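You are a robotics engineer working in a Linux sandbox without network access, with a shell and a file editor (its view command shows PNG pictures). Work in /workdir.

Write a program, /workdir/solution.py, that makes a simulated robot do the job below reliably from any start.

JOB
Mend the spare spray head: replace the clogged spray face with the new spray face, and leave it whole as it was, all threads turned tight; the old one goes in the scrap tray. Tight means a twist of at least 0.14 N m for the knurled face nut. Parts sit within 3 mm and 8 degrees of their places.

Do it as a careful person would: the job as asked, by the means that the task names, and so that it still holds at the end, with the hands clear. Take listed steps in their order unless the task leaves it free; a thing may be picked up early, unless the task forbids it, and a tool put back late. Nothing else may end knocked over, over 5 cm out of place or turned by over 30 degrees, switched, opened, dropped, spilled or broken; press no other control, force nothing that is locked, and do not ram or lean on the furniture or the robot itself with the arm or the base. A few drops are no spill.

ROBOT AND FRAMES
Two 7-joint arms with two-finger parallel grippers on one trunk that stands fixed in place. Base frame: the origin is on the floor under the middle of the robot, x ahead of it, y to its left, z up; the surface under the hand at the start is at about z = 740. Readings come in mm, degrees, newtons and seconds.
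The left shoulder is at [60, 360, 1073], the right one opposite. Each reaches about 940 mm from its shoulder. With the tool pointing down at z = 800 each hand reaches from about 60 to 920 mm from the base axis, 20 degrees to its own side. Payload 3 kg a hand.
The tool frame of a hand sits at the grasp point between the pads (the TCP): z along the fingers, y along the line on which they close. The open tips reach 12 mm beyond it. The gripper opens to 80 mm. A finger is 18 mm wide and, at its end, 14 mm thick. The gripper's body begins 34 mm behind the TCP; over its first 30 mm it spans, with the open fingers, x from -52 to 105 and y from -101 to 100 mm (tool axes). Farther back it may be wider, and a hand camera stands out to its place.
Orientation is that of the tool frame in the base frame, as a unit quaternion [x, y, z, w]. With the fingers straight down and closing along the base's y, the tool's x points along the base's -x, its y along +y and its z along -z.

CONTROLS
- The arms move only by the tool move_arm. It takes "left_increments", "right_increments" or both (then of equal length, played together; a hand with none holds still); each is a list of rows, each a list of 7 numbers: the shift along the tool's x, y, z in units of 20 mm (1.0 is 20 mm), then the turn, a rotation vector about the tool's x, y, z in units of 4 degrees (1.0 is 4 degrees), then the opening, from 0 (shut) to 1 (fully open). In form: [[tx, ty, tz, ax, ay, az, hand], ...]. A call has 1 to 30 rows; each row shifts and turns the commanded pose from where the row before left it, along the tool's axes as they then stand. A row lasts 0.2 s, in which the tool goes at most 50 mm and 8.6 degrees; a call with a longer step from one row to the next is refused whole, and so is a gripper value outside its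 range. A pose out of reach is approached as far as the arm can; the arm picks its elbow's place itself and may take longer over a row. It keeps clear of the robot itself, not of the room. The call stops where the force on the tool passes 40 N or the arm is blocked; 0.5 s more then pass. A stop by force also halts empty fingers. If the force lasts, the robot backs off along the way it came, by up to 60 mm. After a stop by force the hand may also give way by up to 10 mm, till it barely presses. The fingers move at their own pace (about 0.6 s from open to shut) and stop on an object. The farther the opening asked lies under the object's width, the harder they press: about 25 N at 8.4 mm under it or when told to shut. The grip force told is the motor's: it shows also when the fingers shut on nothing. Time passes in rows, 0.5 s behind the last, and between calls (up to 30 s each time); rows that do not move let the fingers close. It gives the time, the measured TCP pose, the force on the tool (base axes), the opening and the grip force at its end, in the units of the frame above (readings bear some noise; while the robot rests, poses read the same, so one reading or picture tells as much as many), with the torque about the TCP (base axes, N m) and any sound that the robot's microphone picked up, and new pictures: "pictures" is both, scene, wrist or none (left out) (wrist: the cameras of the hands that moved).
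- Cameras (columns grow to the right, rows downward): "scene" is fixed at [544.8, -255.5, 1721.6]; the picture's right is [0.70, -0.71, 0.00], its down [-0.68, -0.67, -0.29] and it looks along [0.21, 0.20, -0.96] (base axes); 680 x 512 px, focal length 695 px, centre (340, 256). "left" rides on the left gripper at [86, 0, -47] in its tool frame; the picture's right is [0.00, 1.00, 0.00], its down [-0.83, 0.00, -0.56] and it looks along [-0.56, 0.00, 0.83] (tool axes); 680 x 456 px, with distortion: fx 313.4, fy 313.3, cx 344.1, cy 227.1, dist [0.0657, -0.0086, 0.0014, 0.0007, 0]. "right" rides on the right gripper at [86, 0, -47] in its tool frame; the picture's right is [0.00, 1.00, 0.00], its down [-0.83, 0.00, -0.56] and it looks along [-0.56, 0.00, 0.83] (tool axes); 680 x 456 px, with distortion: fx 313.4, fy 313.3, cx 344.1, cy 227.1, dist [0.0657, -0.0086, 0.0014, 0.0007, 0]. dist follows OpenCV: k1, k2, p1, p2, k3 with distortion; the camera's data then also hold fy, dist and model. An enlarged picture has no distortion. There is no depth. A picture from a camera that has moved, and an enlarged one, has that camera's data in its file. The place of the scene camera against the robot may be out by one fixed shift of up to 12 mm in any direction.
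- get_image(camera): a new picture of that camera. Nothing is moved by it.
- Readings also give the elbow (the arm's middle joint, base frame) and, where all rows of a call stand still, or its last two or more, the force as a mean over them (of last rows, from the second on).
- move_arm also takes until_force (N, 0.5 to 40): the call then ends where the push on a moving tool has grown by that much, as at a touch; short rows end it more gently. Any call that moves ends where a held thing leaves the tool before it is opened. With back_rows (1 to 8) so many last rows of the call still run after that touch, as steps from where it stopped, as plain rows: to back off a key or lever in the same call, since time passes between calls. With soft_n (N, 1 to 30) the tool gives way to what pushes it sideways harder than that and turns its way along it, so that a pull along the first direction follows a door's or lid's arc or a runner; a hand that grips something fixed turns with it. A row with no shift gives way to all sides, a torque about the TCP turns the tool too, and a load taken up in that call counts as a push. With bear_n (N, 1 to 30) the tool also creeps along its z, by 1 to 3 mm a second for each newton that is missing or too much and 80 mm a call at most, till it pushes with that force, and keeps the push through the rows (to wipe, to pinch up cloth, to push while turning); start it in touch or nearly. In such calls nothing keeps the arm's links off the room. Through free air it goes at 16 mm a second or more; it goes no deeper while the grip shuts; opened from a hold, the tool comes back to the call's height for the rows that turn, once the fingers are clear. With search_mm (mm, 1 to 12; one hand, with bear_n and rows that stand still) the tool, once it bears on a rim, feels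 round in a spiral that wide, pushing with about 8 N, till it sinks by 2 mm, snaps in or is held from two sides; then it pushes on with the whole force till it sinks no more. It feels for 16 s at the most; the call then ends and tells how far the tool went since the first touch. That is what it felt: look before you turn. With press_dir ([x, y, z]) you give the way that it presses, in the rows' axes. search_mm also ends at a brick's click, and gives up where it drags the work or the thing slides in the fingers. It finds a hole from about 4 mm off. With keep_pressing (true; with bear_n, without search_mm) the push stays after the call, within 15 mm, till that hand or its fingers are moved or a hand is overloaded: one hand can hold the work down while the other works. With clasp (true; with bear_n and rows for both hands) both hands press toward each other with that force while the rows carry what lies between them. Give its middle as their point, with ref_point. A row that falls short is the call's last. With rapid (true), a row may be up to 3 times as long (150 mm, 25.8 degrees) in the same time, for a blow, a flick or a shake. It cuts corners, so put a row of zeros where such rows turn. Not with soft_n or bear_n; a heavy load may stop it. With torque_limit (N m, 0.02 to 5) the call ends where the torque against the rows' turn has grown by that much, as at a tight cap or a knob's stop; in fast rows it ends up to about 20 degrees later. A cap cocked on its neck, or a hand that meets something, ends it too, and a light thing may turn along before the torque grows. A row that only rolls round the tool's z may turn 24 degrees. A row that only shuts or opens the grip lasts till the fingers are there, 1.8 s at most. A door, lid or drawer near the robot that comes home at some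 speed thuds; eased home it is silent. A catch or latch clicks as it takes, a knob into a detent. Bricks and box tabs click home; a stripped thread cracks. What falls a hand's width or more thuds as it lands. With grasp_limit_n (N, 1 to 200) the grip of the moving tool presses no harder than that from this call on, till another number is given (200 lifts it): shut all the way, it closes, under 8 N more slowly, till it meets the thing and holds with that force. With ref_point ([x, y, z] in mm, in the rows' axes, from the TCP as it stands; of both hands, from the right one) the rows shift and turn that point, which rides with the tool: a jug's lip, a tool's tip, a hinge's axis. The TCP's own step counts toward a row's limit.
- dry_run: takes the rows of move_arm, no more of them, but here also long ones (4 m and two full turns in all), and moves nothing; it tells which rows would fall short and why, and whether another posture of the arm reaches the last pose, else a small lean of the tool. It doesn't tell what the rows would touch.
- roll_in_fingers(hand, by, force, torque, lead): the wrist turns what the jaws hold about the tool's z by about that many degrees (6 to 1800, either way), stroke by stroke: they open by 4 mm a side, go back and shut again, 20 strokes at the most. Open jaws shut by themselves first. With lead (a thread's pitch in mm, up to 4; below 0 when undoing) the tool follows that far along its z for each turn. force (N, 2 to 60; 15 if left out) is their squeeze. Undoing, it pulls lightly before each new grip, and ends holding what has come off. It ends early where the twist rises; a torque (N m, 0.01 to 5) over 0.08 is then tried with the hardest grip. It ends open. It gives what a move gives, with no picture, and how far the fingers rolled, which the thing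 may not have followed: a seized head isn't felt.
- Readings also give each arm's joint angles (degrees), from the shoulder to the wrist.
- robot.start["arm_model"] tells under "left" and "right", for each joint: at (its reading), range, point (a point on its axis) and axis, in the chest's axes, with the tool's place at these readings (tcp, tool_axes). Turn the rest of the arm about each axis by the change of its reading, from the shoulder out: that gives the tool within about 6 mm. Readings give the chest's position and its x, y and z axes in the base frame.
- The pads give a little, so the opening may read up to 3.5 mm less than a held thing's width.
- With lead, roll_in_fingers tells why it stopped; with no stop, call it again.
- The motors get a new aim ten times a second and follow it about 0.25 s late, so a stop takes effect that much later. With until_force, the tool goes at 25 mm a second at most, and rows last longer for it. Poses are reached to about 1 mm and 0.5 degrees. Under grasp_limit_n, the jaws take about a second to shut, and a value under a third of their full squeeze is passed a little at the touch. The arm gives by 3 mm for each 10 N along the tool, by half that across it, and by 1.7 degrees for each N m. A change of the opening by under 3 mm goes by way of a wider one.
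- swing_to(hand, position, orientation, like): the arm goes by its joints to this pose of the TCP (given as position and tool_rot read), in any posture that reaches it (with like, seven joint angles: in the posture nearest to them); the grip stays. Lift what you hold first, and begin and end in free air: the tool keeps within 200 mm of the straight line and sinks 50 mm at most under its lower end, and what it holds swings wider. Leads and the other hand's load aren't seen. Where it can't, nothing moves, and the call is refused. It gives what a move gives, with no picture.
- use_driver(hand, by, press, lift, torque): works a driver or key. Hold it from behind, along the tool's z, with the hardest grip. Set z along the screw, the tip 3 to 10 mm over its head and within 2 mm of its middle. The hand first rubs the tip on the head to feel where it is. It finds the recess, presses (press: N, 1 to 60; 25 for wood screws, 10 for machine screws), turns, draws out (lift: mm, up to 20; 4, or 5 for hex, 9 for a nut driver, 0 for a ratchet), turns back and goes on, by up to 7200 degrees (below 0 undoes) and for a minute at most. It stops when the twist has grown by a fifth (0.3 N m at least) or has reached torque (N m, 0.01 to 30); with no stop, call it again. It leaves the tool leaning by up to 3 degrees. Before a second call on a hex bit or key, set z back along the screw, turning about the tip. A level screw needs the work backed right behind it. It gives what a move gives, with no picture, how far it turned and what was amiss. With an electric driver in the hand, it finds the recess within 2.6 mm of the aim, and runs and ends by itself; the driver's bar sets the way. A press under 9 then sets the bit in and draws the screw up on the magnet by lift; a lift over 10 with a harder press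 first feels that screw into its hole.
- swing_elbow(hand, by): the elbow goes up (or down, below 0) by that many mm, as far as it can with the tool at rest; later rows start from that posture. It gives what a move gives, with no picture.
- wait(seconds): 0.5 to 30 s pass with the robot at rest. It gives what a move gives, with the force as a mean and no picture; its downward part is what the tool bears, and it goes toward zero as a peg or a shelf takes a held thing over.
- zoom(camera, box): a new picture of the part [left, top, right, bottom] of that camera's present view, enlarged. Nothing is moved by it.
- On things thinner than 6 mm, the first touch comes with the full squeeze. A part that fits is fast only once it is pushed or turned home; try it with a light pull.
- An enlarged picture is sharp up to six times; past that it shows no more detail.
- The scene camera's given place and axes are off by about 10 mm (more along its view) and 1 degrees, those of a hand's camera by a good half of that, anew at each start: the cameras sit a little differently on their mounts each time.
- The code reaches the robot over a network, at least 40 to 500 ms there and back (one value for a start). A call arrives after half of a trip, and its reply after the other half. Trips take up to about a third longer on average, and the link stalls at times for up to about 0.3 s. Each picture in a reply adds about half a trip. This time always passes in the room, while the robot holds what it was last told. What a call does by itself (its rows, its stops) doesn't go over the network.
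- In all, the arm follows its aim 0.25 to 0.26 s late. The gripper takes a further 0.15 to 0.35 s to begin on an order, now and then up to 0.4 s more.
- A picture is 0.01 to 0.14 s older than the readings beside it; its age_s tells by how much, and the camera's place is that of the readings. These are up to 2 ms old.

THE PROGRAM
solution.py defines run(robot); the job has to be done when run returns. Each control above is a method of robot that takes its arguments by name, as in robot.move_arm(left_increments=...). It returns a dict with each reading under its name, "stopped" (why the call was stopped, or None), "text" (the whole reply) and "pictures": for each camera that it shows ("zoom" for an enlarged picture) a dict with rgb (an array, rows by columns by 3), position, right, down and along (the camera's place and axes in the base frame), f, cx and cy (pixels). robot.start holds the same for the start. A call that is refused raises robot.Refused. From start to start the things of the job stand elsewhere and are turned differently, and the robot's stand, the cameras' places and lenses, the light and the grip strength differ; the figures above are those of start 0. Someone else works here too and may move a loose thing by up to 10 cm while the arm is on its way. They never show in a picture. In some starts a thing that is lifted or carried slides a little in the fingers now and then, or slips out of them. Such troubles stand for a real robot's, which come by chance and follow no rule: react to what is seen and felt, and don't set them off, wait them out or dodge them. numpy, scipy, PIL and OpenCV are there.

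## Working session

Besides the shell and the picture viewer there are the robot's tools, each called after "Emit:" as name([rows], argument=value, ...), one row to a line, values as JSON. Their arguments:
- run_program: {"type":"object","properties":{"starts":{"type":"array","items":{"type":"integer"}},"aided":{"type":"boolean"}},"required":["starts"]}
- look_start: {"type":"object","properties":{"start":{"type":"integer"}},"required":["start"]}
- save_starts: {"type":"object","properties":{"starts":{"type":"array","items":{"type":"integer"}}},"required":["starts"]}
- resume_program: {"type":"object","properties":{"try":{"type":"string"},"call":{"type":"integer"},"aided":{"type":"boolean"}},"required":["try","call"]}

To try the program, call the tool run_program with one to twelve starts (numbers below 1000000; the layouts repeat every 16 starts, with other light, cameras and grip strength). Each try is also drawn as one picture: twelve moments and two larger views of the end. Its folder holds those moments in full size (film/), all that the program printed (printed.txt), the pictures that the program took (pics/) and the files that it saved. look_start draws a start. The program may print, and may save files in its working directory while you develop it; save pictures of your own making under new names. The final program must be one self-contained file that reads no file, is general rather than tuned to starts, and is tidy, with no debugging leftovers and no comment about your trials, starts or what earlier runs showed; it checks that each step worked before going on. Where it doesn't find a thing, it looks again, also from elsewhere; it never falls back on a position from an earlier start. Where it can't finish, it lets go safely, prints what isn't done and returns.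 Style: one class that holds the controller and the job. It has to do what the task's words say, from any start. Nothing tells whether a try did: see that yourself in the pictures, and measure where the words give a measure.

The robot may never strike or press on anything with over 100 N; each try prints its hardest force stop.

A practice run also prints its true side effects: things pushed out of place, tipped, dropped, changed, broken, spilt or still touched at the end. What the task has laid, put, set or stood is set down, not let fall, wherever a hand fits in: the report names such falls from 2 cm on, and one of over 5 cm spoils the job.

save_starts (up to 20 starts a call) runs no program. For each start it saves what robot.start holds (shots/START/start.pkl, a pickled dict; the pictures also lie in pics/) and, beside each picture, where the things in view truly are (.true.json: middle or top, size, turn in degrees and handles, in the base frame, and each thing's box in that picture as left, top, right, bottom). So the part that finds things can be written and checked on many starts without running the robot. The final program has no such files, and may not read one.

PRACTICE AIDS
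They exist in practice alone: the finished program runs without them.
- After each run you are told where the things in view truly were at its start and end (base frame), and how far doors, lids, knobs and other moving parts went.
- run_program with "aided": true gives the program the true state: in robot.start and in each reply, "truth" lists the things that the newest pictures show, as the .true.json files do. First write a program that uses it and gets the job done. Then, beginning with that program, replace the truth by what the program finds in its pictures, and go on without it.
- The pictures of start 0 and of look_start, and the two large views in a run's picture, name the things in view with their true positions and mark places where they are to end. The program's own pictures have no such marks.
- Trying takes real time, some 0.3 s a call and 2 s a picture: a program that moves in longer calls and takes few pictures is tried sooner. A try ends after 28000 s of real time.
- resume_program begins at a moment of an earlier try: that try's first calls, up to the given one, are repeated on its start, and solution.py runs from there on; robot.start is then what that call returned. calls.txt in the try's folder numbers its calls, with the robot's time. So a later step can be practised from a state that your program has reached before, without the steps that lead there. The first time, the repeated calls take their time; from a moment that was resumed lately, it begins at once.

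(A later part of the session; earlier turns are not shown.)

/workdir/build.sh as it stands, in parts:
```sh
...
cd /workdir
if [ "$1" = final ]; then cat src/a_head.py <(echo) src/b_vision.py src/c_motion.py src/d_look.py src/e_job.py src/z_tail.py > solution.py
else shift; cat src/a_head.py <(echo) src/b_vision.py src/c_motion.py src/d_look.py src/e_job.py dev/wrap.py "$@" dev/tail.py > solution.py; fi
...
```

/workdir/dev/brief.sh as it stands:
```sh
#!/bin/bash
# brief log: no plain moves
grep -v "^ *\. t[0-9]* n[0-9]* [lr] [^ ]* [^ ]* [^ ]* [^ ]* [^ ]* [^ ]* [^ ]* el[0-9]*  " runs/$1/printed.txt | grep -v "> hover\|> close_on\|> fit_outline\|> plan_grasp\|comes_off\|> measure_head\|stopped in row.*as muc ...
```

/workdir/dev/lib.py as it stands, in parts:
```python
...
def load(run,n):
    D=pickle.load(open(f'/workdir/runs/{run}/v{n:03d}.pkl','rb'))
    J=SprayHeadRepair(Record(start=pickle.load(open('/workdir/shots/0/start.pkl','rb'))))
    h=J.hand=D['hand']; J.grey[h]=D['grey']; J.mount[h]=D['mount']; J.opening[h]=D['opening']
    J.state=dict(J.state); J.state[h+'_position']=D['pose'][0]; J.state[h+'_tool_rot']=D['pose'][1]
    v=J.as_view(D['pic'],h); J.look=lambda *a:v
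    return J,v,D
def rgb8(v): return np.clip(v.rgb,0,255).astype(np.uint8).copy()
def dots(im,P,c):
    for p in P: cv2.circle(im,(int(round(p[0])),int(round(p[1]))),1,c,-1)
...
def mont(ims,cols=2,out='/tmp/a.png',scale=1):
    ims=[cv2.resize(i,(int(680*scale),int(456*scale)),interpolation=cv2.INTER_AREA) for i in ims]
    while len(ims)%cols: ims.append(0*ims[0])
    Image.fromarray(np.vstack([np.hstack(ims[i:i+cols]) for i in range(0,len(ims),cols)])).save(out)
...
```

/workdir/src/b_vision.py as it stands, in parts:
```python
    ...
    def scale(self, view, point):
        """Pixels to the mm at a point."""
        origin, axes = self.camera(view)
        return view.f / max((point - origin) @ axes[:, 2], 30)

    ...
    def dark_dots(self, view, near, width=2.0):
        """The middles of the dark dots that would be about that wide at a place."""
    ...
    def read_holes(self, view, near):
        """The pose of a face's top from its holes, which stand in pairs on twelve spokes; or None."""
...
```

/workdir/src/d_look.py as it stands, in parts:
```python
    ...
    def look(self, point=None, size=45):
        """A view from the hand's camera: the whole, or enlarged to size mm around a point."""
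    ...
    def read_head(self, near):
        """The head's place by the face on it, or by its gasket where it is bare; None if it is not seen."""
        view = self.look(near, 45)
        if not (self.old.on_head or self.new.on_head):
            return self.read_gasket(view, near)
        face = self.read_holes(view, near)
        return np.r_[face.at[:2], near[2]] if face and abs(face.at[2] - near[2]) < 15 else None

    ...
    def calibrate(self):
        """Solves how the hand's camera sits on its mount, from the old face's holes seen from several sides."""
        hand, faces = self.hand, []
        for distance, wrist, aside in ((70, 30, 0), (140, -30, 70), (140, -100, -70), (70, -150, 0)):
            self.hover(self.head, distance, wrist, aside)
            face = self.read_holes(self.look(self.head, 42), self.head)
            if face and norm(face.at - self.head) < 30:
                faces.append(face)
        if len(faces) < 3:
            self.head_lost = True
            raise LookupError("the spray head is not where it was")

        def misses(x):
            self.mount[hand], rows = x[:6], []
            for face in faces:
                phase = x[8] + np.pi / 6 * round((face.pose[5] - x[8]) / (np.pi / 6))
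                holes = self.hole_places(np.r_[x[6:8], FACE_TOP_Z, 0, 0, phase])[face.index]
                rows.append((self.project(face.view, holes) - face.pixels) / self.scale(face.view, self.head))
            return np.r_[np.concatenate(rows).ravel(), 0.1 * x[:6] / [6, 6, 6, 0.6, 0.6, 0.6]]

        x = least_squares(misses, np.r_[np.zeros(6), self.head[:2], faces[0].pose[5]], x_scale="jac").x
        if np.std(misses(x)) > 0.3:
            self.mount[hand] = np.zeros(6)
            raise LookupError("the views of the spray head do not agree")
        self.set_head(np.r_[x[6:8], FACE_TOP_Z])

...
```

```bash
cd /workdir; cat > /tmp/t.py <<'E'
exec(open('/workdir/dev/lib.py').read())
ims=[]
for n in (3,4,7,8):
    J,v,D=load('016_start28',n)
    im=rgb8(v)
    print(n, D['pose'][0], [ (k,t.get('centre')) for k,t in D['truth'].items() if 'face' in k], v.rgb.shape, v.f)
    near=np.array([805,-52,830.])
    d=J.dark_dots(v,near); dots(im,d,(255,0,0)); print(len(d), J.scale(v,near))
    ims.append(im)
mont(ims)
E
python3 /tmp/t.py; cut -c1-200 runs/016_start28/printed.txt | head -40
```

```text
3 [785.7 -94.6 931. ] [('new spray face', [671.0, 155.0, 746.0]), ('knurled face nut', [805.0, -52.0, 840.0]), ('clogged spray face', [805.0, -52.0, 824.0])] (455, 680, 3) 811.8
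15 4.299861014064449
4 [785.7 -94.6 931. ] [('new spray face', [671.0, 155.0, 746.0]), ('knurled face nut', [805.0, -52.0, 840.0]), ('clogged spray face', [805.0, -52.0, 824.0])] (455, 680, 3) 932.8
22 4.953922207085395
7 [803.6 -92.3 931.3] [('new spray face', [671.0, 155.0, 746.0]), ('knurled face nut', [805.0, -52.0, 840.0]), ('clogged spray face', [805.0, -52.0, 824.0])] (455, 680, 3) 812.1
19 4.53811958822367
8 [803.6 -92.3 931.3] [('new spray face', [671.0, 155.0, 746.0]), ('knurled face nut', [805.0, -52.0, 840.0]), ('clogged spray face', [805.0, -52.0, 824.0])] (455, 680, 3) 926.2
30 5.17330008007758
> prepare None
 > find_head
  > survey 0
   . t2 n4 l 500.1,171.3,1121.0 e0.0,0.0,0 F-0.7,0.4,0.6 Tz-0.01 o80.3 g0.1 j4,126,1,67,22 el1402  
   view 1
   . t5 n13 l 470.1,520.4,998.4 e0.0,0.0,0 F0.1,0.3,-0.2 Tz-0.02 o80.3 g0.0 j-23,144,-7,49,-16 el1394  
   . t7 n5 r 499.9,-169.2,1119.3 e0.0,0.0,0 F1.1,0.0,-0.2 Tz0.02 o79.9 g0.1 j13,126,3,67,21 el1399  
   view 2
  < survey [{hand=left},{hand=right}]  cpu0.2
  > hover [786.3, -94.0, 830.0] 100 0
   . t12 n11 r 785.7,-94.6,931.0 e0.1,-0.1,20 F-0.2,0.4,1.0 Tz0.0 o79.9 g0.1 j11,61,-10,68,4 el1207  
  view 3
  view 4
  > survey 1
   . t16 n11 r 599.7,-279.9,1079.4 e-0.1,0.1,-0 F-0.8,0.6,1.1 Tz0.02 o79.9 g0.0 j8,118,0,63,8 el1389  
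   view 5
   . t19 n11 r 470.5,-521.6,1000.9 e0.1,0.1,0 F-0.2,-0.3,-0.1 Tz-0.05 o79.9 g0.1 j-9,144,-3,49,-20 el1397  
   . t22 n12 l 600.4,277.7,1081.6 e0.0,0.0,0 F-0.1,-0.6,0.2 Tz0.0 o80.3 g0.1 j-6,118,-0,63,9 el1389  
   view 6
  < survey [{hand=right},{hand=left}]  cpu0.2
  . t28 n11 l 470.7,521.5,998.8 e0.0,-0.1,0 F-0.6,-0.7,0.7 Tz0.01 o80.3 g0.0 j-24,144,-7,49,-16 el1399  
  > hover [802.8, -93.4, 830.0] 100 0
   . t33 n20 r 803.6,-92.3,931.3 e-0.1,-0.0,19 F-0.7,-0.6,0.4 Tz0.01 o79.9 g0.2 j7,50,-6,73,2 el1175  
  view 7
  view 8
  > survey 2
   . t37 n15 r 440.1,-62.3,1057.7 e0.2,-0.3,0 F-0.4,0.5,0.7 Tz-0.01 o79.9 g0.1 j14,132,3,58,35 el1398  
   view 9
   . t42 n17 r 469.6,-520.1,1001.6 e0.1,0.2,0 F-0.8,-1.2,0.4 Tz-0.01 o79.9 g0.1 j-21,144,-6,49,-16 el1399  
   . t46 n18 l 438.4,60.3,1059.7 e0.1,-0.0,0 F-0.5,0.6,0.1 Tz0.02 o80.3 g0.1 j14,132,3,58,36 el1398  
   view 10
  < survey [{hand=right},{hand=left}]  cpu0.2
  . t52 n17 l 472.1,521.2,997.9 e0.0,0.0,0 F0.5,-0.1,-0.4 Tz-0.02 o80.3 g0.0 j-23,144,-7,48,-16 el1396  
  > hover [790.3, -94.8, 830.0] 100 0
   . t57 n19 r 790.4,-96.2,929.9 e-0.3,-0.1,20 F0.7,0.1,1.5 Tz-0.01 o79.9 g0.0 j-1,59,1,69,-0 el1200  
  view 11
  view 12
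Stopped: the spray head is not found. Not done: find the spray head; take the nut off; take the bumper ring off; put the clogged face in the scrap tray; fit the new face; fit the bumper ring; turn the
> recover None
 . t59 n2 l 470.3,519.7,1000.3 e0.0,0.0,0 F-0.2,-0.6,0.8 Tz0.0 o80.3 g0.0 j-23,144,-7,49,-16 el1398  
```

View /tmp/a.png

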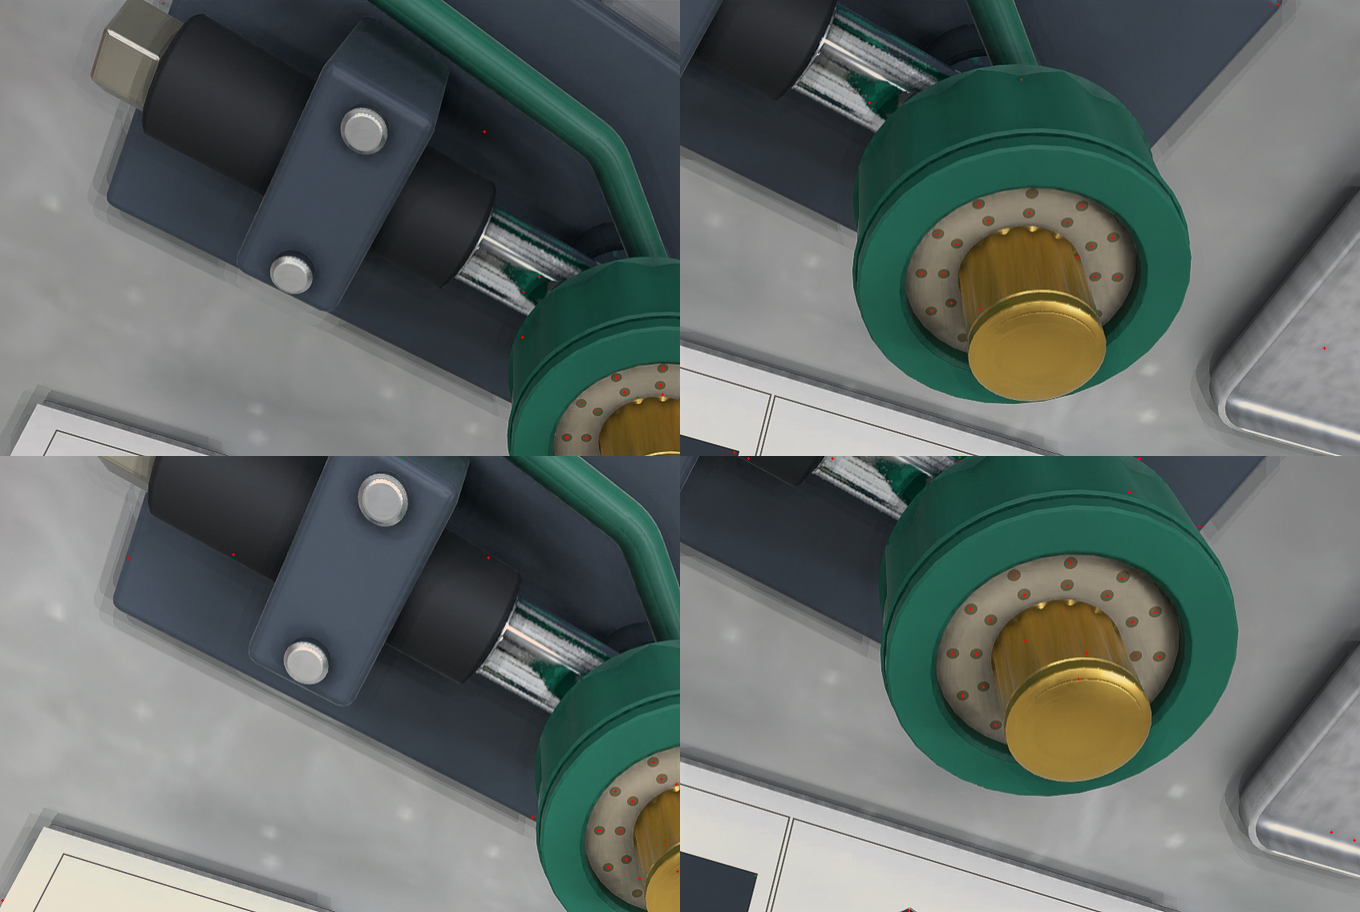

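```bash
cd /workdir; cat > /tmp/t.py <<'E'
exec(open('/workdir/dev/lib.py').read())
for n in (3,4,7,8,11,12):
    J,v,D=load('016_start28',n)
    near=np.array([800,-55,830.])
    f=J.read_holes(v,near)
    print(n, None if f is None else (f.at,f.axis,len(f.index)))
E
python3 /tmp/t.py; grep -h "< calibrate" runs/01[56]*/printed.txt | grep -o "\]\[.*\] true" | cut -c2-60
```

```text
3 None
4 (array([793.49, -59.67, 847.41]), array([ 0.  , -0.01,  1.  ]), 15)
7 None
8 (array([793.67, -59.57, 847.36]), array([ 0.  , -0.01,  1.  ]), 16)
11 None
12 (array([793.84, -59.41, 847.51]), array([ 0.  , -0.01,  1.  ]), 17)
[4.44, -1.64, 9.64, 0.12, 0.21, -0.26] true
[-1.17, 7.06, 2.45, 1.31, 0.28, -0.25] true
[-3.23, 4.34, -4.01, 0.15, 0.1, 0.47] true
[-0.57, 5.35, -3.81, -0.15, -0.0, -0.21] true
[-7.78, -2.08, -9.1, -0.21, 0.15, -0.68] true
[-0.92, -8.18, 0.5, 0.11, 0.23, 0.09] true
[-2.12, 0.25, 7.56, 0.49, 0.29, 0.21] true
[-1.56, 3.09, -0.47, 0.2, -0.25, 0.05] true
[1.48, -3.74, -1.84, 0.02, -0.21, 0.07] true
[-3.33, -0.72, 9.92, -0.45, -0.13, 0.41] true
[-1.55, -1.73, 4.17, 0.2, -0.63, -0.32] true
[2.17, -3.46, 3.67, 0.01, -0.63, -0.65] true
[-0.56, 3.22, 2.73, -0.24, 0.14, -0.13] true
[0.83, -3.02, 8.64, -0.18, -0.13, 0.09] true
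[-0.21, -0.33, -2.33, 0.62, -0.07, -0.2] true
[2.45, -1.13, 2.25, 0.3, 0.0, 0.18] true
[-1.9, -0.05, -1.58, 0.49, -0.25, -0.28] true
[4.25, -3.67, 7.04, 0.38, 0.09, 0.27] true
[-0.15, -2.3, 3.08, 0.23, -0.24, -0.49] true
[-1.46, -0.26, 11.38, -0.22, -0.23, 0.22] true
[-2.11, 0.74, 4.04, 0.28, -0.3, -0.17] true
[-0.1, -1.98, 3.49, 0.14, 0.27, -0.06] true
[-0.14, -3.35, 0.2, 0.27, 0.31, -0.23] true
[0.95, 0.76, -0.02, 0.51, -0.27, -0.01] true
[2.47, -2.96, -6.69, 0.45, -0.08, -0.05] true
[5.49, 5.04, -3.66, -0.67, -0.56, 0.24] true
[-3.21, 1.61, 6.22, 0.03, -0.35, -0.09] true
[-0.11, -4.49, -0.01, -0.02, -0.22, -0.21] true
[1.64, 1.35, -5.38, 0.62, -1.01, -0.22] true
[-0.89, 5.07, 5.73, 0.47, -0.74, -0.06] true
[-2.09, -2.47, 4.32, -0.04, -0.48, -0.2] true
[2.12, -3.95, 4.22, -0.14, -0.66, -0.6] true
[-0.06, -2.38, 3.22, 0.21, -0.27, -0.53] true
[-1.43, -0.24, 11.45, -0.22, -0.24, 0.21] true
[0.19, -4.14, -3.6, 0.1, -0.12, 0.2] true
[-1.66, 1.05, -1.42, 0.39, 0.0, 0.45] true
[-0.94, -5.61, 5.55, 0.14, -0.32, 0.05] true
[1.61, -0.15, -1.54, -0.43, 0.15, 0.03] true
[-1.16, -2.88, 3.58, 0.14, -0.14, 0.31] true
[-0.46, 3.73, 6.55, 0.48, 0.06, 0.19] true
[-1.52, -4.79, -2.94, 0.36, -0.06, 0.01] true
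[-8.52, -1.16, 0.84, -0.41, -0.08, 0.06] true
[-4.07, -0.26, -3.52, 0.1, -0.08, 0.15] true
[1.13, -2.84, 6.89, -0.58, -0.05, 0.03] true
```

```bash
cd /workdir; python3 - <<'E'
import re
p='src/d_look.py'; s=open(p).read()
s=s.replace("view = self.look(near, 45)\n        if not (self.old","view = self.look(near, 55)\n        if not (self.old")
s=s.replace("abs(face.at[2] - near[2]) < 15 else None","abs(face.at[2] - near[2]) < 40 else None")
s=s.replace("self.look(self.head, 42), self.head)\n            if face and norm(face.at - self.head) < 30:","self.look(self.head, 55), self.head)\n            if face and norm(face.at - self.head) < 60:")
open(p,'w').write(s)
E
grep -n "55\|< 40\|< 60" src/d_look.py; sed -n '/> screw_on/,$p' runs/016_start30/printed.txt | grep -v "^ *>" | cut -c1-150 | awk '{print}' | sed -n '40,150p' | awk '{print $2,$3,$5,$7,$8,$9,$10,$NF}' | head -120
```

```text
59:        view = self.look(near, 55)
63:        return np.r_[face.at[:2], near[2]] if face and abs(face.at[2] - near[2]) < 40 else None
98:            face = self.read_holes(self.look(self.head, 55), self.head)
99:            if face and norm(face.at - self.head) < 60:
t456 n1 662.5,44.5,850.4 F0.8,-0.6,0.1 Tz0.0 o21.2 g23.6 el1261
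close_on None [0.1, 8.6][0.01, 0.0, -1.0] at cpu0.0
t459 n10 663.4,44.8,849.7 F3.4,0.8,0.2 Tz-0.02 o21.2 g22.7 841]y121t0
t461 n1 661.5,44.6,848.8 F1.4,1.0,0.1 Tz0.0 o36.2 g0.1 el1259
t464 n11 661.5,44.4,848.8 F0.6,0.5,0.0 Tz-0.03 o36.2 g0.1 el1263
t465 n1 662.2,44.5,849.7 F-0.3,-0.7,-0.5 Tz0.07 o36.2 g0.1 el1266
t467 n1 662.1,44.1,849.8 F-0.0,-0.2,-0.1 Tz0.0 o21.1 g22.5 el1266
close_on None [-0.5, 8.6][-0.0, -0.0, -1.0] at cpu0.0
t470 n10 664.0,44.7,849.4 F3.8,0.7,0.9 Tz0.0 o21.1 g23.3 840]y-118t0
t471 n1 662.8,44.5,848.3 F1.1,0.2,0.5 Tz-0.01 o36.1 g0.0 el1257
t474 n11 662.4,44.5,848.7 F0.9,1.5,-0.2 Tz0.01 o36.1 g0.1 el1264
t475 n1 662.1,44.1,848.7 F-0.1,0.0,0.1 Tz0.01 o21.5 g23.3 el1264
close_on None [-0.5, 8.2][0.01, 0.0, -1.0] at cpu0.0
t476 n10 661.2,43.8,848.5 F-2.1,-1.1,0.0 Tz0.05 o21.7 g23.2 b
t478 n1 662.5,44.5,848.7 F-0.5,-0.1,0.1 Tz-0.01 o36.5 g0.1 el1267
t480 n5 662.0,43.3,848.7 F0.7,-1.0,-0.5 Tz0.02 o36.5 g0.1 el1268
t481 n1 662.8,45.1,849.1 F0.7,0.2,-0.2 Tz0.01 o36.5 g0.1 el1271
t482 n1 662.9,44.9,848.8 F0.8,0.7,-0.3 Tz0.03 o21.2 g22.9 el1266
close_on None [-0.6, 8.3][-0.0, -0.01, -1.0] at cpu0.0
t483 n1 662.9,44.7,848.8 F0.6,-0.4,0.4 Tz0.16 o21.6 g22.5 840]y-142t0
t484 n1 662.9,44.4,848.7 F-0.2,0.0,1.7 Tz0.12 o21.7 g23.2 840]y-142t0
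t486 n1 662.8,44.9,848.7 F0.7,-1.9,2.4 Tz0.0 o21.7 g22.8 840]y-142t0
t487 n1 662.7,45.4,848.7 F2.8,-2.2,0.7 Tz0.02 o21.7 g22.9 840]y-142t0
t488 n1 662.6,45.8,848.7 F3.3,0.5,1.7 Tz0.06 o21.6 g23.3 840]y-142t0
t489 n1 662.8,46.2,848.6 F2.1,2.0,0.9 Tz0.03 o21.6 g22.6 840]y-142t0
t490 n1 662.6,45.8,848.5 F0.0,1.6,1.2 Tz0.06 o21.4 g22.8 840]y-142t0
t491 n1 662.6,45.6,848.4 F-0.1,0.6,0.0 Tz-0.02 o21.2 g22.9 840]y-142t0
t492 n1 662.6,45.5,848.2 F-0.2,-0.9,-0.1 Tz0.18 o21.1 g23.2 840]y-143t0
t494 n1 662.6,45.4,848.2 F0.9,-1.7,-3.9 Tz0.11 o21.2 g23.0 840]y-143t0
t496 n1 662.6,45.4,848.2 F-0.6,1.6,0.6 Tz0.08 o21.1 g23.1 840]y-143t0
t497 n1 662.6,45.4,848.2 F1.2,-1.3,-1.6 Tz0.16 o21.1 g23.2 840]y-143t0
t498 n1 662.6,45.4,848.3 F0.5,-0.6,0.8 Tz0.16 o21.5 g22.9 840]y-143t0
t499 n1 662.6,45.4,848.6 F-0.2,0.1,0.7 Tz0.07 o21.3 g23.3 840]y-143t0
t500 n1 662.6,45.5,848.9 F-1.0,-0.5,-0.6 Tz0.11 o21.3 g23.1 840]y-143t0
t501 n1 662.8,45.1,849.1 F-0.2,-0.5,0.4 Tz0.06 o21.4 g22.9 840]y-143t0
t503 n1 662.7,45.0,849.4 F1.2,0.0,0.3 Tz0.0 o21.3 g23.3 840]y-143t0
t505 n1 662.8,45.2,849.5 F-0.5,-0.2,0.5 Tz-0.03 o21.1 g22.9 840]y-143t0
t506 n1 662.7,45.0,849.5 F-1.7,1.2,1.6 Tz0.12 o21.1 g23.3 840]y-143t0
t508 n1 662.6,44.9,849.5 F-0.2,1.7,1.0 Tz0.08 o21.1 g23.5 840]y-143t0
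t509 n1 662.8,45.1,849.5 F0.3,-0.2,0.3 Tz0.14 o21.2 g23.0 840]y-143t0
t510 n1 662.6,44.9,849.5 F-0.9,0.9,-1.0 Tz0.11 o21.6 g22.4 840]y-143t0
t511 n1 662.5,44.9,849.5 F-1.6,0.8,2.8 Tz0.05 o21.5 g22.7 840]y-143t0
t512 n1 662.6,44.9,849.4 F-1.5,0.1,2.7 Tz0.08 o21.5 g23.5 840]y-143t0
t513 n1 662.4,44.8,849.3 F-0.9,-0.9,0.6 Tz0.0 o21.5 g23.0 840]y-143t0
t514 n1 662.7,45.0,849.3 F0.0,0.1,1.6 Tz-0.01 o21.2 g23.4 840]y-143t0
tighten False      cpu0.1
t516 n1 662.5,45.0,848.3 F0.1,0.4,0.6 Tz0.02 o36.7 g0.0 el1266
t518 n9 662.0,44.7,848.6 F0.1,-0.2,0.6 Tz-0.01 o36.7 g0.1 el1266
t520 n1 662.3,44.8,848.5 F0.6,-0.3,0.3 Tz-0.07 o21.4 g22.7 el1264
close_on None [0.1, 8.0][0.0, 0.0, -1.0] at cpu0.0
t521 n10 661.9,44.6,848.1 F-0.6,-0.3,0.8 Tz0.03 o21.6 g23.2 b
t522 n1 662.0,44.6,848.2 F-0.3,-0.3,-0.1 Tz-0.01 o36.5 g0.1 el1264
t524 n5 662.0,45.3,849.5 F-0.2,-0.2,-0.7 Tz0.06 o36.5 g0.1 el1266
t526 n1 662.5,44.1,848.1 F-0.1,0.6,-0.2 Tz0.02 o36.5 g0.1 el1267
t527 n1 662.8,44.5,848.1 F0.7,0.2,0.2 Tz0.05 o21.4 g22.6 el1267
close_on None [-0.2, 7.6][0.0, 0.0, -1.0] at cpu0.0
t528 n1 662.9,44.0,848.1 F-0.4,1.8,0.3 Tz0.14 o21.8 g23.1 840]y-140t0
t529 n1 662.9,43.6,847.8 F-1.8,1.1,-0.3 Tz0.08 o21.8 g22.9 840]y-141t0
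t530 n1 662.8,43.1,847.8 F-0.5,-0.3,0.0 Tz0.01 o21.8 g22.4 840]y-141t0
t532 n1 662.7,43.1,847.8 F1.2,-0.1,0.4 Tz0.07 o21.8 g23.0 840]y-141t0
t533 n1 662.6,43.3,847.8 F-0.5,0.6,1.1 Tz0.07 o21.5 g22.9 840]y-141t0
t534 n1 662.5,43.1,847.8 F-2.5,0.4,0.0 Tz0.04 o21.4 g23.2 840]y-141t0
t535 n1 662.3,42.8,848.0 F-2.0,-1.7,0.7 Tz-0.01 o21.3 g23.2 840]y-141t0
t536 n1 662.2,43.3,848.0 F1.6,-2.4,1.1 Tz0.09 o20.9 g23.2 840]y-141t0
t537 n1 662.3,43.8,847.9 F0.3,-0.4,0.2 Tz0.14 o21.1 g23.7 840]y-141t0
t538 n1 662.1,43.4,847.9 F-3.2,0.4,1.0 Tz0.19 o21.2 g23.4 840]y-141t0
t539 n1 662.0,43.6,847.8 F-3.9,-1.0,-0.4 Tz0.16 o21.6 g22.8 840]y-141t0
t540 n1 662.0,44.1,847.8 F-3.4,0.2,1.2 Tz0.18 o21.3 g23.1 840]y-141t0
t542 n1 662.0,44.3,847.8 F-5.1,2.5,1.0 Tz0.1 o21.4 g23.3 840]y-141t0
t543 n1 661.8,44.0,847.8 F-3.9,0.4,0.2 Tz0.11 o21.3 g23.0 840]y-141t0
t544 n1 662.0,44.5,847.8 F-3.6,0.7,0.8 Tz0.07 o21.3 g23.0 840]y-141t0
t545 n1 661.7,44.1,847.8 F-6.4,2.7,2.5 Tz0.02 o21.4 g23.3 840]y-141t0
t546 n1 661.4,43.9,847.7 F-8.2,2.1,2.5 Tz0.01 o21.3 g23.2 840]y-141t0
t547 n1 661.6,44.3,847.7 F-4.5,1.3,1.8 Tz0.08 o21.1 g22.8 840]y-141t0
t548 n1 661.6,44.5,847.7 F-5.4,2.3,0.7 Tz0.15 o21.2 g23.3 840]y-141t0
t549 n1 661.6,44.6,847.7 F-4.8,1.8,0.8 Tz0.23 o21.0 g22.9 840]y-141t0
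t550 n1 661.7,44.7,847.6 F-5.7,2.0,0.7 Tz0.12 o21.9 g22.8 840]y-142t0
t552 n1 662.0,45.1,847.7 F-6.7,3.6,2.4 Tz0.1 o21.4 g22.7 840]y-142t0
t553 n1 662.1,45.2,847.7 F-3.7,2.4,0.0 Tz0.09 o21.5 g23.1 840]y-142t0
t554 n1 662.3,45.3,847.7 F-2.8,1.9,0.0 Tz0.06 o21.4 g23.0 840]y-142t0
t555 n1 662.1,45.2,847.6 F-4.1,4.9,0.9 Tz0.07 o21.4 g23.1 840]y-142t0
t556 n1 662.2,45.3,847.6 F-5.1,3.1,1.0 Tz0.04 o21.3 g22.8 840]y-142t0
tighten True      cpu0.1
t558 n1 662.2,45.4,847.7 F-0.1,0.0,-0.0 Tz0.01 o42.5 g0.1 el1262
t559 n2 662.6,44.0,869.8 F0.2,-0.3,-0.3 Tz0.01 o42.5 g0.0 el1269
t560 n1 663.4,44.2,874.6 F1.1,-0.2,-0.2 Tz0.01 o42.5 g0.0 el1270
t562 n1 663.4,44.2,874.8 F0.0,0.2,-0.1 Tz0.02 o0.0 g18.2 el1270
t565 n8 663.0,44.4,863.4 F0.1,-0.1,-0.5 Tz0.01 o0.0 g18.9 the
t566 n1 662.3,43.9,883.7 F1.4,0.6,-0.4 Tz0.0 o0.0 g18.3 el1277
nut_height 0.00      cpu0.0
t568 n2 469.9,-520.2,1000.6 F0.4,0.3,-0.3 Tz0.01 o79.9 g0.0 el1397
t573 n22 470.4,519.7,1000.1 F0.7,-0.7,-0.2 Tz0.0 o79.9 g0.1 el1395
```

```bash
cd /workdir; dev/brief.sh 016_start51 190 | sed -n '/> fit_face/,/> fit_ring/p' | head -90
```

```text
> fit_face new spray face
 > fetch new spray face
  > pick_up new spray face left
   < plan_grasp {hand=left position=[794.0, 288.0, 753.6] room=0.00}  
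   > read_part new spray face
    view 19
   < read_part True [793.1, 284.9, 750.0][0.0, 0.0, 1.0] true new spray[793, 285, 750]y161t0 
   < plan_grasp {hand=left position=[793.1, 284.9, 757.6] room=-0.91}  
   > read_part new spray face
    view 20
   < read_part True [793.3, 284.7, 750.0][0.0, 0.0, 1.0] true new spray[793, 285, 750]y161t0 
Trying again: the fingers met something at the new spray face.
> recover new spray face
 > locate new spray face
  > examine new spray face [793.3, 284.7, 746.0]
   view 21
  < examine True [793.6, 284.9, 750.0][0.0, 0.0, 1.0] true new spray[793, 285, 750]y161t0 
> fit_face new spray face
 > fetch new spray face
  > pick_up new spray face left
   < plan_grasp {hand=left position=[793.6, 284.9, 757.6] room=-1.71}  
   > read_part new spray face
    view 22
   < read_part True [793.5, 284.7, 750.0][0.0, 0.0, 1.0] true new spray[793, 285, 750]y161t0 
Trying again: the fingers met something at the new spray face.
> recover new spray face
 > locate new spray face
  > examine new spray face [793.5, 284.7, 746.0]
   view 23
  < examine True [793.6, 284.9, 750.0][0.0, 0.0, 1.0] true new spray[794, 285, 750]y161t0 
> fit_face new spray face
 > fetch new spray face
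  > pick_up new spray face left
   < plan_grasp {hand=left position=[793.6, 284.9, 757.6] room=-1.71}  
   > read_part new spray face
    view 24
   < read_part True [793.5, 284.8, 750.0][0.0, 0.0, 1.0] true new spray[794, 285, 750]y161t0 
Trying again: the fingers met something at the new spray face.
> recover new spray face
 > locate new spray face
  > examine new spray face [793.5, 284.8, 746.0]
   view 25
  < examine True [793.8, 284.5, 750.0][0.0, 0.0, 1.0] true new spray[794, 285, 750]y161t0 
> fit_face new spray face
 > fetch new spray face
  > pick_up new spray face left
   < plan_grasp {hand=left position=[793.8, 284.5, 757.6] room=-0.26}  
   > read_part new spray face
    view 26
   < read_part True [794.2, 284.7, 750.0][0.0, 0.0, 1.0] true new spray[794, 285, 750]y161t0 
   < close_on None offset [0.2, 0.0, 7.6][0.01, 0.0, -1.0] at [794.2, 284.7, 750.0] true new spray[794, 284, 750]y161t0 
 > lower_onto_head new spray face 0 12.00 -6
   view 27
  < measure_head None [720.6, 55.8, 830.0][1.13, -2.84, 6.89, -0.58, -0.05, 0.03] true spare spr[706, 19, 791]y-112t0 new spray[720, 58, 884]y176t0 bumper ri[540, 20, 754]y-112t0 knurled f[5
  > measure_load
   view 28
  < measure_load None offset [0.3, 0.1, 7.8][0.0, 0.0, -1.0] at [720.5, 58.3, 883.7] true new spray[720, 58, 884]y176t0 
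 > press 10
 > let_go_on_head new spray face
  view 29
 < measure_head None [720.9, 55.6, 830.0][1.13, -2.84, 6.89, -0.58, -0.05, 0.03] true spare spr[706, 19, 791]y-112t0 new spray[721, 56, 824]y176t0 bumper ri[540, 20, 754]y-112t0 knurled f[58
> fit_ring bumper ring
```

```bash
cd /workdir; grep -n "spare spr" runs/016_start30/printed.txt | grep -o "spare spr[^ ]* [^ ]* [^ ]*" | uniq -c; grep -n "t51[468] \|t52[0-9] " runs/016_start30/printed.txt | cut -c1-330; echo; grep -n "map_table\|< plan_grasp\|stopped in" runs/016_start51/printed.txt | cut -c1-330 | head -24
```

```text
      9 spare spr[650, 7, 791]y-109t0
446:   . t514 n1 l 662.7,45.0,849.3 e-0.2,0.3,-150 F0.0,0.1,1.6 Tz-0.01 o21.2 g23.4 j20,96,-17,47,-112 el1266  knurled f[663, 45, 840]y-143t0
448:  . t516 n1 l 662.5,45.0,848.3 e-0.1,0.3,-150 F0.1,0.4,0.6 Tz0.02 o36.7 g0.0 j20,96,-17,47,-112 el1266  
449:  . t518 n9 l 662.0,44.7,848.6 e-0.3,0.4,48 F0.1,-0.2,0.6 Tz-0.01 o36.7 g0.1 j-17,96,15,47,66 el1266  
451:   . t520 n1 l 662.3,44.8,848.5 e-0.2,0.3,48 F0.6,-0.3,0.3 Tz-0.07 o21.4 g22.7 j-17,96,15,47,66 el1264  
453:  . t521 n10 l 661.9,44.6,848.1 e-0.1,0.3,45 F-0.6,-0.3,0.8 Tz0.03 o21.6 g23.2 j-16,96,14,46,64 el1264 stopped in row 2 (left hand): the torque grew by the amount asked; the commanded pose is now the measured one knurled f[663, 45, 840]y-141t0
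454:  . t522 n1 l 662.0,44.6,848.2 e-0.1,0.3,45 F-0.3,-0.3,-0.1 Tz-0.01 o36.5 g0.1 j-16,96,14,46,64 el1264  
455:  . t524 n5 l 662.0,45.3,849.5 e-0.2,0.3,-73 F-0.2,-0.2,-0.7 Tz0.06 o36.5 g0.1 j7,96,-6,46,-42 el1266  
456:  . t526 n1 l 662.5,44.1,848.1 e-0.3,0.0,-72 F-0.1,0.6,-0.2 Tz0.02 o36.5 g0.1 j7,96,-6,45,-41 el1267  
458:   . t527 n1 l 662.8,44.5,848.1 e-0.3,0.0,-72 F0.7,0.2,0.2 Tz0.05 o21.4 g22.6 j7,96,-6,45,-41 el1267  
461:   . t528 n1 l 662.9,44.0,848.1 e0.3,0.2,-75 F-0.4,1.8,0.3 Tz0.14 o21.8 g23.1 j7,96,-6,46,-43 el1265  knurled f[663, 46, 840]y-140t0
462:   . t529 n1 l 662.9,43.6,847.8 e0.2,0.1,-78 F-1.8,1.1,-0.3 Tz0.08 o21.8 g22.9 j8,96,-7,46,-46 el1262  knurled f[663, 46, 840]y-141t0

46: > map_table [{hand=left},{hand=right}]
49: < map_table None leaf{score=2.90 yaw=-3.00 at=[887.3, 172.4, 740.0]} tray{score=0.83 yaw=105 at=[784.0, -205.3, 740.0]} pan{score=0.63 yaw=0 at=[750.0, 244.0, 740.0]} cpu3.9
145:  . t205 n10 l 579.0,119.6,759.4 e0.2,0.8,-10 F0.2,-0.6,-0.1 Tz-0.02 o21.2 g22.3 j2,120,-2,26,17 el1283 stopped in row 8 (left hand): the force on the tool changed by as much as was asked; the commanded pose now lies on the row's line, as far along as th knurled f[580, 119, 751]y65t1
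167:  . t230 n10 l 539.9,19.9,755.6 e-0.1,-0.3,-25 F0.0,0.1,0.0 Tz0.0 o59.1 g21.4 j5,117,-8,26,16 el1271 stopped in row 8 (left hand): the force on the tool changed by as much as was asked; the commanded pose now lies on the row's line, as far along as th bumper ri[540, 20, 754]y-112t0
189:   . t256 n11 l 520.2,-100.0,754.3 e0.0,0.1,-25 F-0.3,0.0,-0.8 Tz0.02 o47.4 g21.7 j6,101,-8,34,26 el1237 stopped in row 9 (left hand): the force on the tool changed by as much as was asked; the commanded pose now lies on the row's line, as far along as th clogged s[520, -100, 746]y-112t0
195:  < plan_grasp {hand=right position=[520.5, -100.1, 753.6] room=20}  cpu0.2
212:  . t289 n10 r 784.5,-204.6,757.3 e0.0,-0.1,50 F-0.2,0.4,0.0 Tz0.04 o47.3 g21.8 j12,73,-14,48,-32 el1159 stopped in row 8 (right hand): the force on the tool changed by as much as was asked; the commanded pose now lies on the row's line, as far along as t clogged s[784, -205, 750]y-132t0
228:   < plan_grasp {hand=left position=[794.0, 288.0, 753.6] room=0.00}  cpu2.8
235:   < plan_grasp {hand=left position=[793.1, 284.9, 757.6] room=-0.91}  cpu2.9
241:   . t319 n4 l 793.8,284.8,766.2 e0.0,-0.2,-90 F0.3,-0.2,1.0 Tz-0.03 o68.0 g0.7 j1,75,-1,47,-84 el1170 stopped in row 4 (left hand): the force on the tool changed by as much as was asked; the commanded pose now lies on the row's line, as far along as th 
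256:   < plan_grasp {hand=left position=[793.6, 284.9, 757.6] room=-1.71}  cpu2.5
262:   . t335 n4 l 793.6,285.4,766.2 e0.2,0.0,-60 F-0.2,0.6,0.5 Tz-0.02 o68.0 g0.0 j-3,75,3,48,-56 el1170 stopped in row 4 (left hand): the force on the tool changed by as much as was asked; the commanded pose now lies on the row's line, as far along as th 
277:   < plan_grasp {hand=left position=[793.6, 284.9, 757.6] room=-1.71}  cpu2.1
283:   . t354 n4 l 793.2,284.5,766.1 e-0.2,-0.1,60 F-0.5,0.0,0.7 Tz-0.03 o67.9 g0.1 j-20,74,24,50,54 el1165 stopped in row 4 (left hand): the force on the tool changed by as much as was asked; the commanded pose now lies on the row's line, as far along as th 
298:   < plan_grasp {hand=left position=[793.8, 284.5, 757.6] room=-0.26}  cpu1.6
325:  . t393 n10 l 721.2,55.5,831.9 e0.0,0.0,-25 F0.4,0.8,0.3 Tz0.01 o46.8 g21.5 j-4,81,4,50,-2 el1220 stopped in row 10 (left hand): the force on the tool changed by as much as was asked; the commanded pose now lies on the row's line, as far along as t new spray[721, 56, 824]y176t0
340:   < plan_grasp {hand=left position=[539.8, 19.9, 755.5] room=20}  cpu0.3
356:  . t419 n15 l 601.8,32.4,850.0 e-0.1,-0.2,-35 F0.3,0.4,0.0 Tz0.02 o0.0 g16.7 j-2,109,1,40,-4 el1303 stopped in row 8 (left hand): the held thing left the tool; the commanded pose is now the measured one 
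383:   < plan_grasp {hand=left position=[554.1, 26.7, 755.5] room=18.50}  cpu0.3
411:  . t464 n10 l 720.7,55.8,821.5 e0.0,0.0,-25 F-0.8,1.5,-2.2 Tz-0.03 o59.1 g21.9 j1,81,-1,50,1 el1216 heard: snap | stopped in row 10 (left hand): the force on the tool changed by as much as was asked; the commanded pose now lies on the row's line, as far along as t bumper ri[721, 56, 820]y-114t0
421:   < plan_grasp {hand=left position=[579.6, 119.5, 759.0] room=20}  cpu0.3
445:  . t493 n4 l 721.0,55.6,859.9 e0.1,0.0,50 F-1.1,0.6,-1.2 Tz-0.04 o21.1 g22.3 j-12,81,11,53,69 el1232 stopped in row 3 (left hand): the force on the tool changed by as much as was asked; the commanded pose now lies on the row's line, as far along as th knurled f[721, 55, 850]y-175t1
447:   . t504 n3 l 717.7,58.5,856.1 e-0.2,0.1,50 F0.2,0.6,6.5 Tz0.0 o21.1 g22.1 j-12,83,11,52,69 el1233 the left tool went since the first touch: [-3.1, 2.6, 0.0] | stopped in row 3 (left hand): it sank and bears again, or is held from two sides; the commanded pose is now the measured one knurled f[718, 58, 846]y-175t0
514:  . t611 n10 l 719.4,57.2,848.8 e0.0,0.0,46 F-1.6,1.3,-0.1 Tz0.06 o21.4 g21.8 j-8,82,7,52,67 el1231 stopped in row 2 (left hand): the torque grew by the amount asked; the commanded pose is now the measured one knurled f[722, 60, 840]y-172t0
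```

View /workdir/runs/016_start51/film.png

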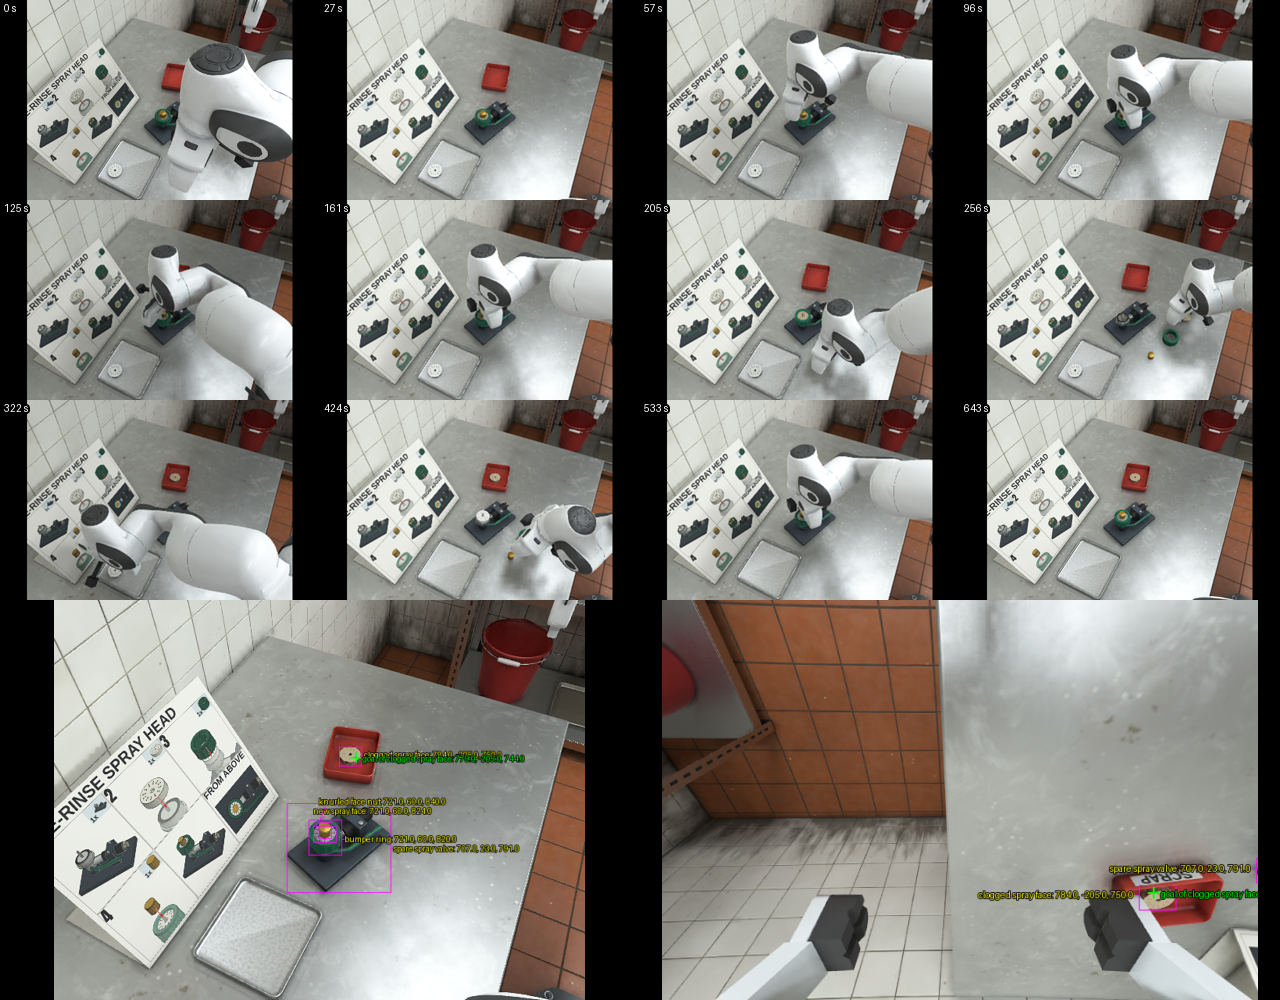

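```bash
cd /workdir; tail -14 runs/016_start30/calls.txt | cut -c1-160; grep -n "torque_limit\|roll" runs/016_start30/calls.txt | head -3 | cut -c1-200; sed -n '1,60p' runs/016_start30/calls.txt | cut -c1-120 | tail -30; sed -n '/> unscrew/,/t1[0-9][0-9] /p' runs/016_start30/printed.txt | cut -c1-170 | head -20; ls dev; head -30 dev/exp_flip.py
```

```text
294 550.4 s move_arm
295 551.5 s move_arm
296 552.6 s move_arm
297 553.8 s move_arm
298 554.9 s move_arm
299 556.0 s move_arm
300 557.9 s move_arm
301 559.1 s move_arm
302 560.2 s move_arm
303 562.4 s move_arm
304 565.0 s move_arm
305 566.2 s move_arm
306 567.5 s move_arm
307 572.8 s move_arm
31 74.7 s move_arm
32 75.8 s move_arm
33 77.2 s move_arm
34 80.1 s move_arm
35 82.1 s move_arm
36 85.3 s move_arm
37 86.8 s move_arm
38 89.7 s move_arm
39 91.6 s move_arm
40 94.7 s move_arm
41 95.8 s move_arm
42 97.1 s move_arm
43 100.1 s move_arm
44 101.4 s move_arm
45 104.5 s move_arm
46 105.6 s move_arm
47 107.0 s move_arm
48 109.9 s move_arm
49 111.2 s move_arm
50 114.3 s move_arm
51 115.8 s move_arm
52 118.8 s move_arm
53 120.1 s move_arm
54 123.2 s move_arm
55 124.7 s move_arm
56 127.6 s move_arm
57 129.1 s move_arm
58 132.1 s move_arm
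59 133.2 s move_arm
60 134.7 s move_arm
 > unscrew
  > hover [663.1, 44.4, 830.0] 65 -165.00
   . t71 n3 l 662.9,44.5,895.7 e-0.1,0.2,167 F0.3,0.7,0.5 Tz0.03 o80.3 g0.0 j33,95,-26,53,-150 el1274  
  > measure_head
   view 13
  < measure_head None [663.4, 44.4, 830.0][-1.43, -0.24, 11.45, -0.22, -0.24, 0.21] true spare spr[650, 7, 791]y-109t0 new spray[789, 256, 750]y108t0 bumper ri[663, 45, 8
  . t73 n3 l 662.7,44.0,870.8 e0.1,-0.2,167 F-0.8,-0.5,0.3 Tz0.04 o41.8 g0.1 j32,95,-27,51,-149 el1263  
  . t75 n5 l 663.6,44.7,850.5 e-0.1,0.4,167 F0.0,0.4,0.3 Tz-0.05 o41.8 g0.2 j31,95,-28,50,-149 el1251  
  . t76 n1 l 663.1,44.4,849.1 e0.2,-0.3,167 F0.5,-0.9,-0.5 Tz-0.01 o41.8 g0.2 j31,95,-28,49,-148 el1251  
  > close_on knurled face nut
   . t77 n1 l 663.2,44.5,849.2 e0.2,-0.3,167 F-0.1,0.2,0.0 Tz0.0 o21.3 g22.9 j31,95,-28,49,-148 el1252  
  < close_on None offset [0.1, 0.0, 8.7][0.0, -0.0, -1.0] at [663.4, 44.4, 840.5] true knurled f[663, 45, 840]y-109t0 cpu0.0
  . t80 n10 l 663.0,44.4,849.7 e0.2,-0.1,48 F-5.2,0.9,1.7 Tz0.01 o21.2 g23.1 j-12,96,10,46,69 el1266  knurled f[663, 45, 841]y124t0
  . t82 n1 l 663.0,44.4,849.8 e0.2,-0.1,48 F-0.3,0.0,-0.1 Tz-0.01 o36.3 g0.0 j-12,96,10,46,70 el1266  
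  . t85 n11 l 664.1,44.7,849.2 e0.2,-0.5,166 F0.2,-0.6,0.5 Tz-0.06 o36.3 g0.1 j33,95,-30,50,-148 el1250  
  > close_on knurled face nut
   . t87 n1 l 664.0,44.4,849.2 e0.1,-0.4,167 F-0.0,-0.5,0.2 Tz-0.02 o21.1 g23.3 j33,95,-30,50,-148 el1247  
  < close_on None offset [-0.7, 0.0, 8.0][0.01, 0.01, -1.0] at [663.4, 44.4, 841.2] true knurled f[663, 45, 841]y124t0 cpu0.0
  . t90 n10 l 662.7,43.9,849.7 e0.3,-0.1,47 F-4.8,0.6,0.2 Tz0.04 o21.0 g23.2 j-12,96,10,46,69 el1262  knurled f[663, 45, 842]y3t0
  . t92 n1 l 662.8,43.9,849.8 e0.2,-0.2,47 F-0.3,0.1,-0.5 Tz0.0 o36.0 g0.1 j-12,96,10,46,69 el1268  
base.py
brief.sh
cal1.npy
exp_flip.py
exp_tighten.py
exp_twist.py
geo.py
ik.py
lib.py
mock.py
mont.py
ortho.py
ov.py
reg.py
sum.sh
tail.py
tv.py
tv2.py
tv3.py
tv4.py
wrap.py

_ex=Dev.examine
def _examine(self,part,near):
    r=_ex(self,part,near); t=self.truth.get(part.name)
    if r and t and self.lies_flat(part) and not part.is_face: part.axis=UP*(1 if t['tilt']<90 else -1)
    return r
Dev.examine=_examine
def _mend(self):
    self.prepare(None)
    def flip(part):
        self.turn_over(); self.park(); part.sure=False; self.locate(part)
    def lay(part):
        # practice only: lay the part on its side
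        self.switch(self.nearest_hand(part.at)); g=self.leaning(self.bearing(self.hand,part.at)-SIDE[self.hand]*45,-22); at=part.at.copy()
        self.opening[self.hand]=80; self.travel(at+70*UP,g); self.reach_round(part,np.r_[at[:2],757],g); self.close_on(part); self.rise(40)
        g=g*Rotation.from_euler('y',22+(55 if part.radius>20 else 44),degrees=True)
        self.follow([(np.r_[at[:2],800],g)],10); self.follow([(np.r_[at[:2],755],g)],3,until_force=3); self.set_grip(80); self.rise(60)
        part.sure=False
    def guard(f):
        try: f()
        except (LookupError,RuntimeError) as e: self.note('FAIL',e,_tb.format_exc()[-600:]); self.recover(None)
    for part in (self.nut,self.ring):
        self.take_off(part)
        guard(lambda:(flip(part),lay(part),self.fetch(part),self.park(),self.locate(part)))
    self.take_off(self.old); guard(lambda:(flip(self.old),self.scrap(self.old)))
    guard(lambda:(self.pick_up(self.new,self.main),flip(self.new),self.survey(0),self.fit_face(self.new)))
Dev.mend=_mend
```

```bash
cd /workdir; cat dev/exp_twist.py; echo ------; cat dev/exp_tighten.py; sed -n '30,34p' runs/016_start30/calls.txt
```

```text
def _mend(self):
    self.take_truth(self.state)
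    T=self.truth; self.head=np.r_[T['clogged spray face']['centre'][:2],830.]
    self.plate=Record(yaw=T['spare spray valve']['yaw']); self.set_head(self.head)
    self.hand=self.main=self.nearest_hand(self.head)
    o='left' if self.hand=='right' else 'right'
    self.hand=o; self.switch(self.main)
    self.hover(self.head,60,-45); nut=self.nut
    self.reach_round(nut,nut.at+nut.grip*UP,self.attitude(self.head,-45)); self.close_on(nut)
    def regrip():
        self.set_grip(30); self.close_on(nut)
    def probe(way,limits,angle=36):
        for t in limits:
            self.note('PROBE',way,t); s=self.roll(way*angle,step=3,torque_limit=t)
            if not s: break
            regrip()
    probe(-1,(0.08,0.12,0.16,0.2,0.25))
    self.roll(-30); regrip()
    self.roll(120,step=6,torque_limit=0.08); regrip()
    probe(1,(0.12,0.16,0.2,0.25,0.3,0.4))
    self.grip_nut_anew(-45,0)
    probe(-1,(0.08,0.12,0.16,0.2,0.25,0.3))
    self.roll(-30)
    self.set_grip(30)
    r=self.robot.roll_in_fingers(hand=self.hand,by=200,force=15,torque=0.2,lead=1); self.state=r; self.take_truth(r)
    self.note('RIF',[l for l in r['text'].split('\n') if not l.startswith(('left','right','chest'))],self.tr('nut'))
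    self.close_on(nut)
    probe(-1,(0.08,0.12,0.16,0.2,0.25,0.3))
Dev.mend=_mend
------

def _tighten(self):
    self.grip_nut_anew(self.wound_for(1), 0)
    for i in range(16):
        self.roll(5, step=2.5, hold=3)
        T=[]
        for k in range(2):
            self.state=self.robot.wait(seconds=0.5); T.append(self.reading('torque')[2])
        self.note('torque',T,self.tr('nut','valve'), [k for k in self.state if 'mean' in k])
        if abs(np.mean(T))>0.3: break
Dev.tighten=_tighten
_to=Dev.take_off
def _take_off(self,part):
    if part is self.ring:
        self.grip_on_head(part)
        for i in range(10): self.rise(1.2,hold=3)
        part.on_head=False
        self.rise(self.head[2] + STUD_TOP + 10 + part.half - part.at[2], 8); self.measure_load()
    else: _to(self,part)
Dev.take_off=_take_off
30 72.8 s move_arm
31 74.7 s move_arm
32 75.8 s move_arm
33 77.2 s move_arm
34 80.1 s move_arm
```

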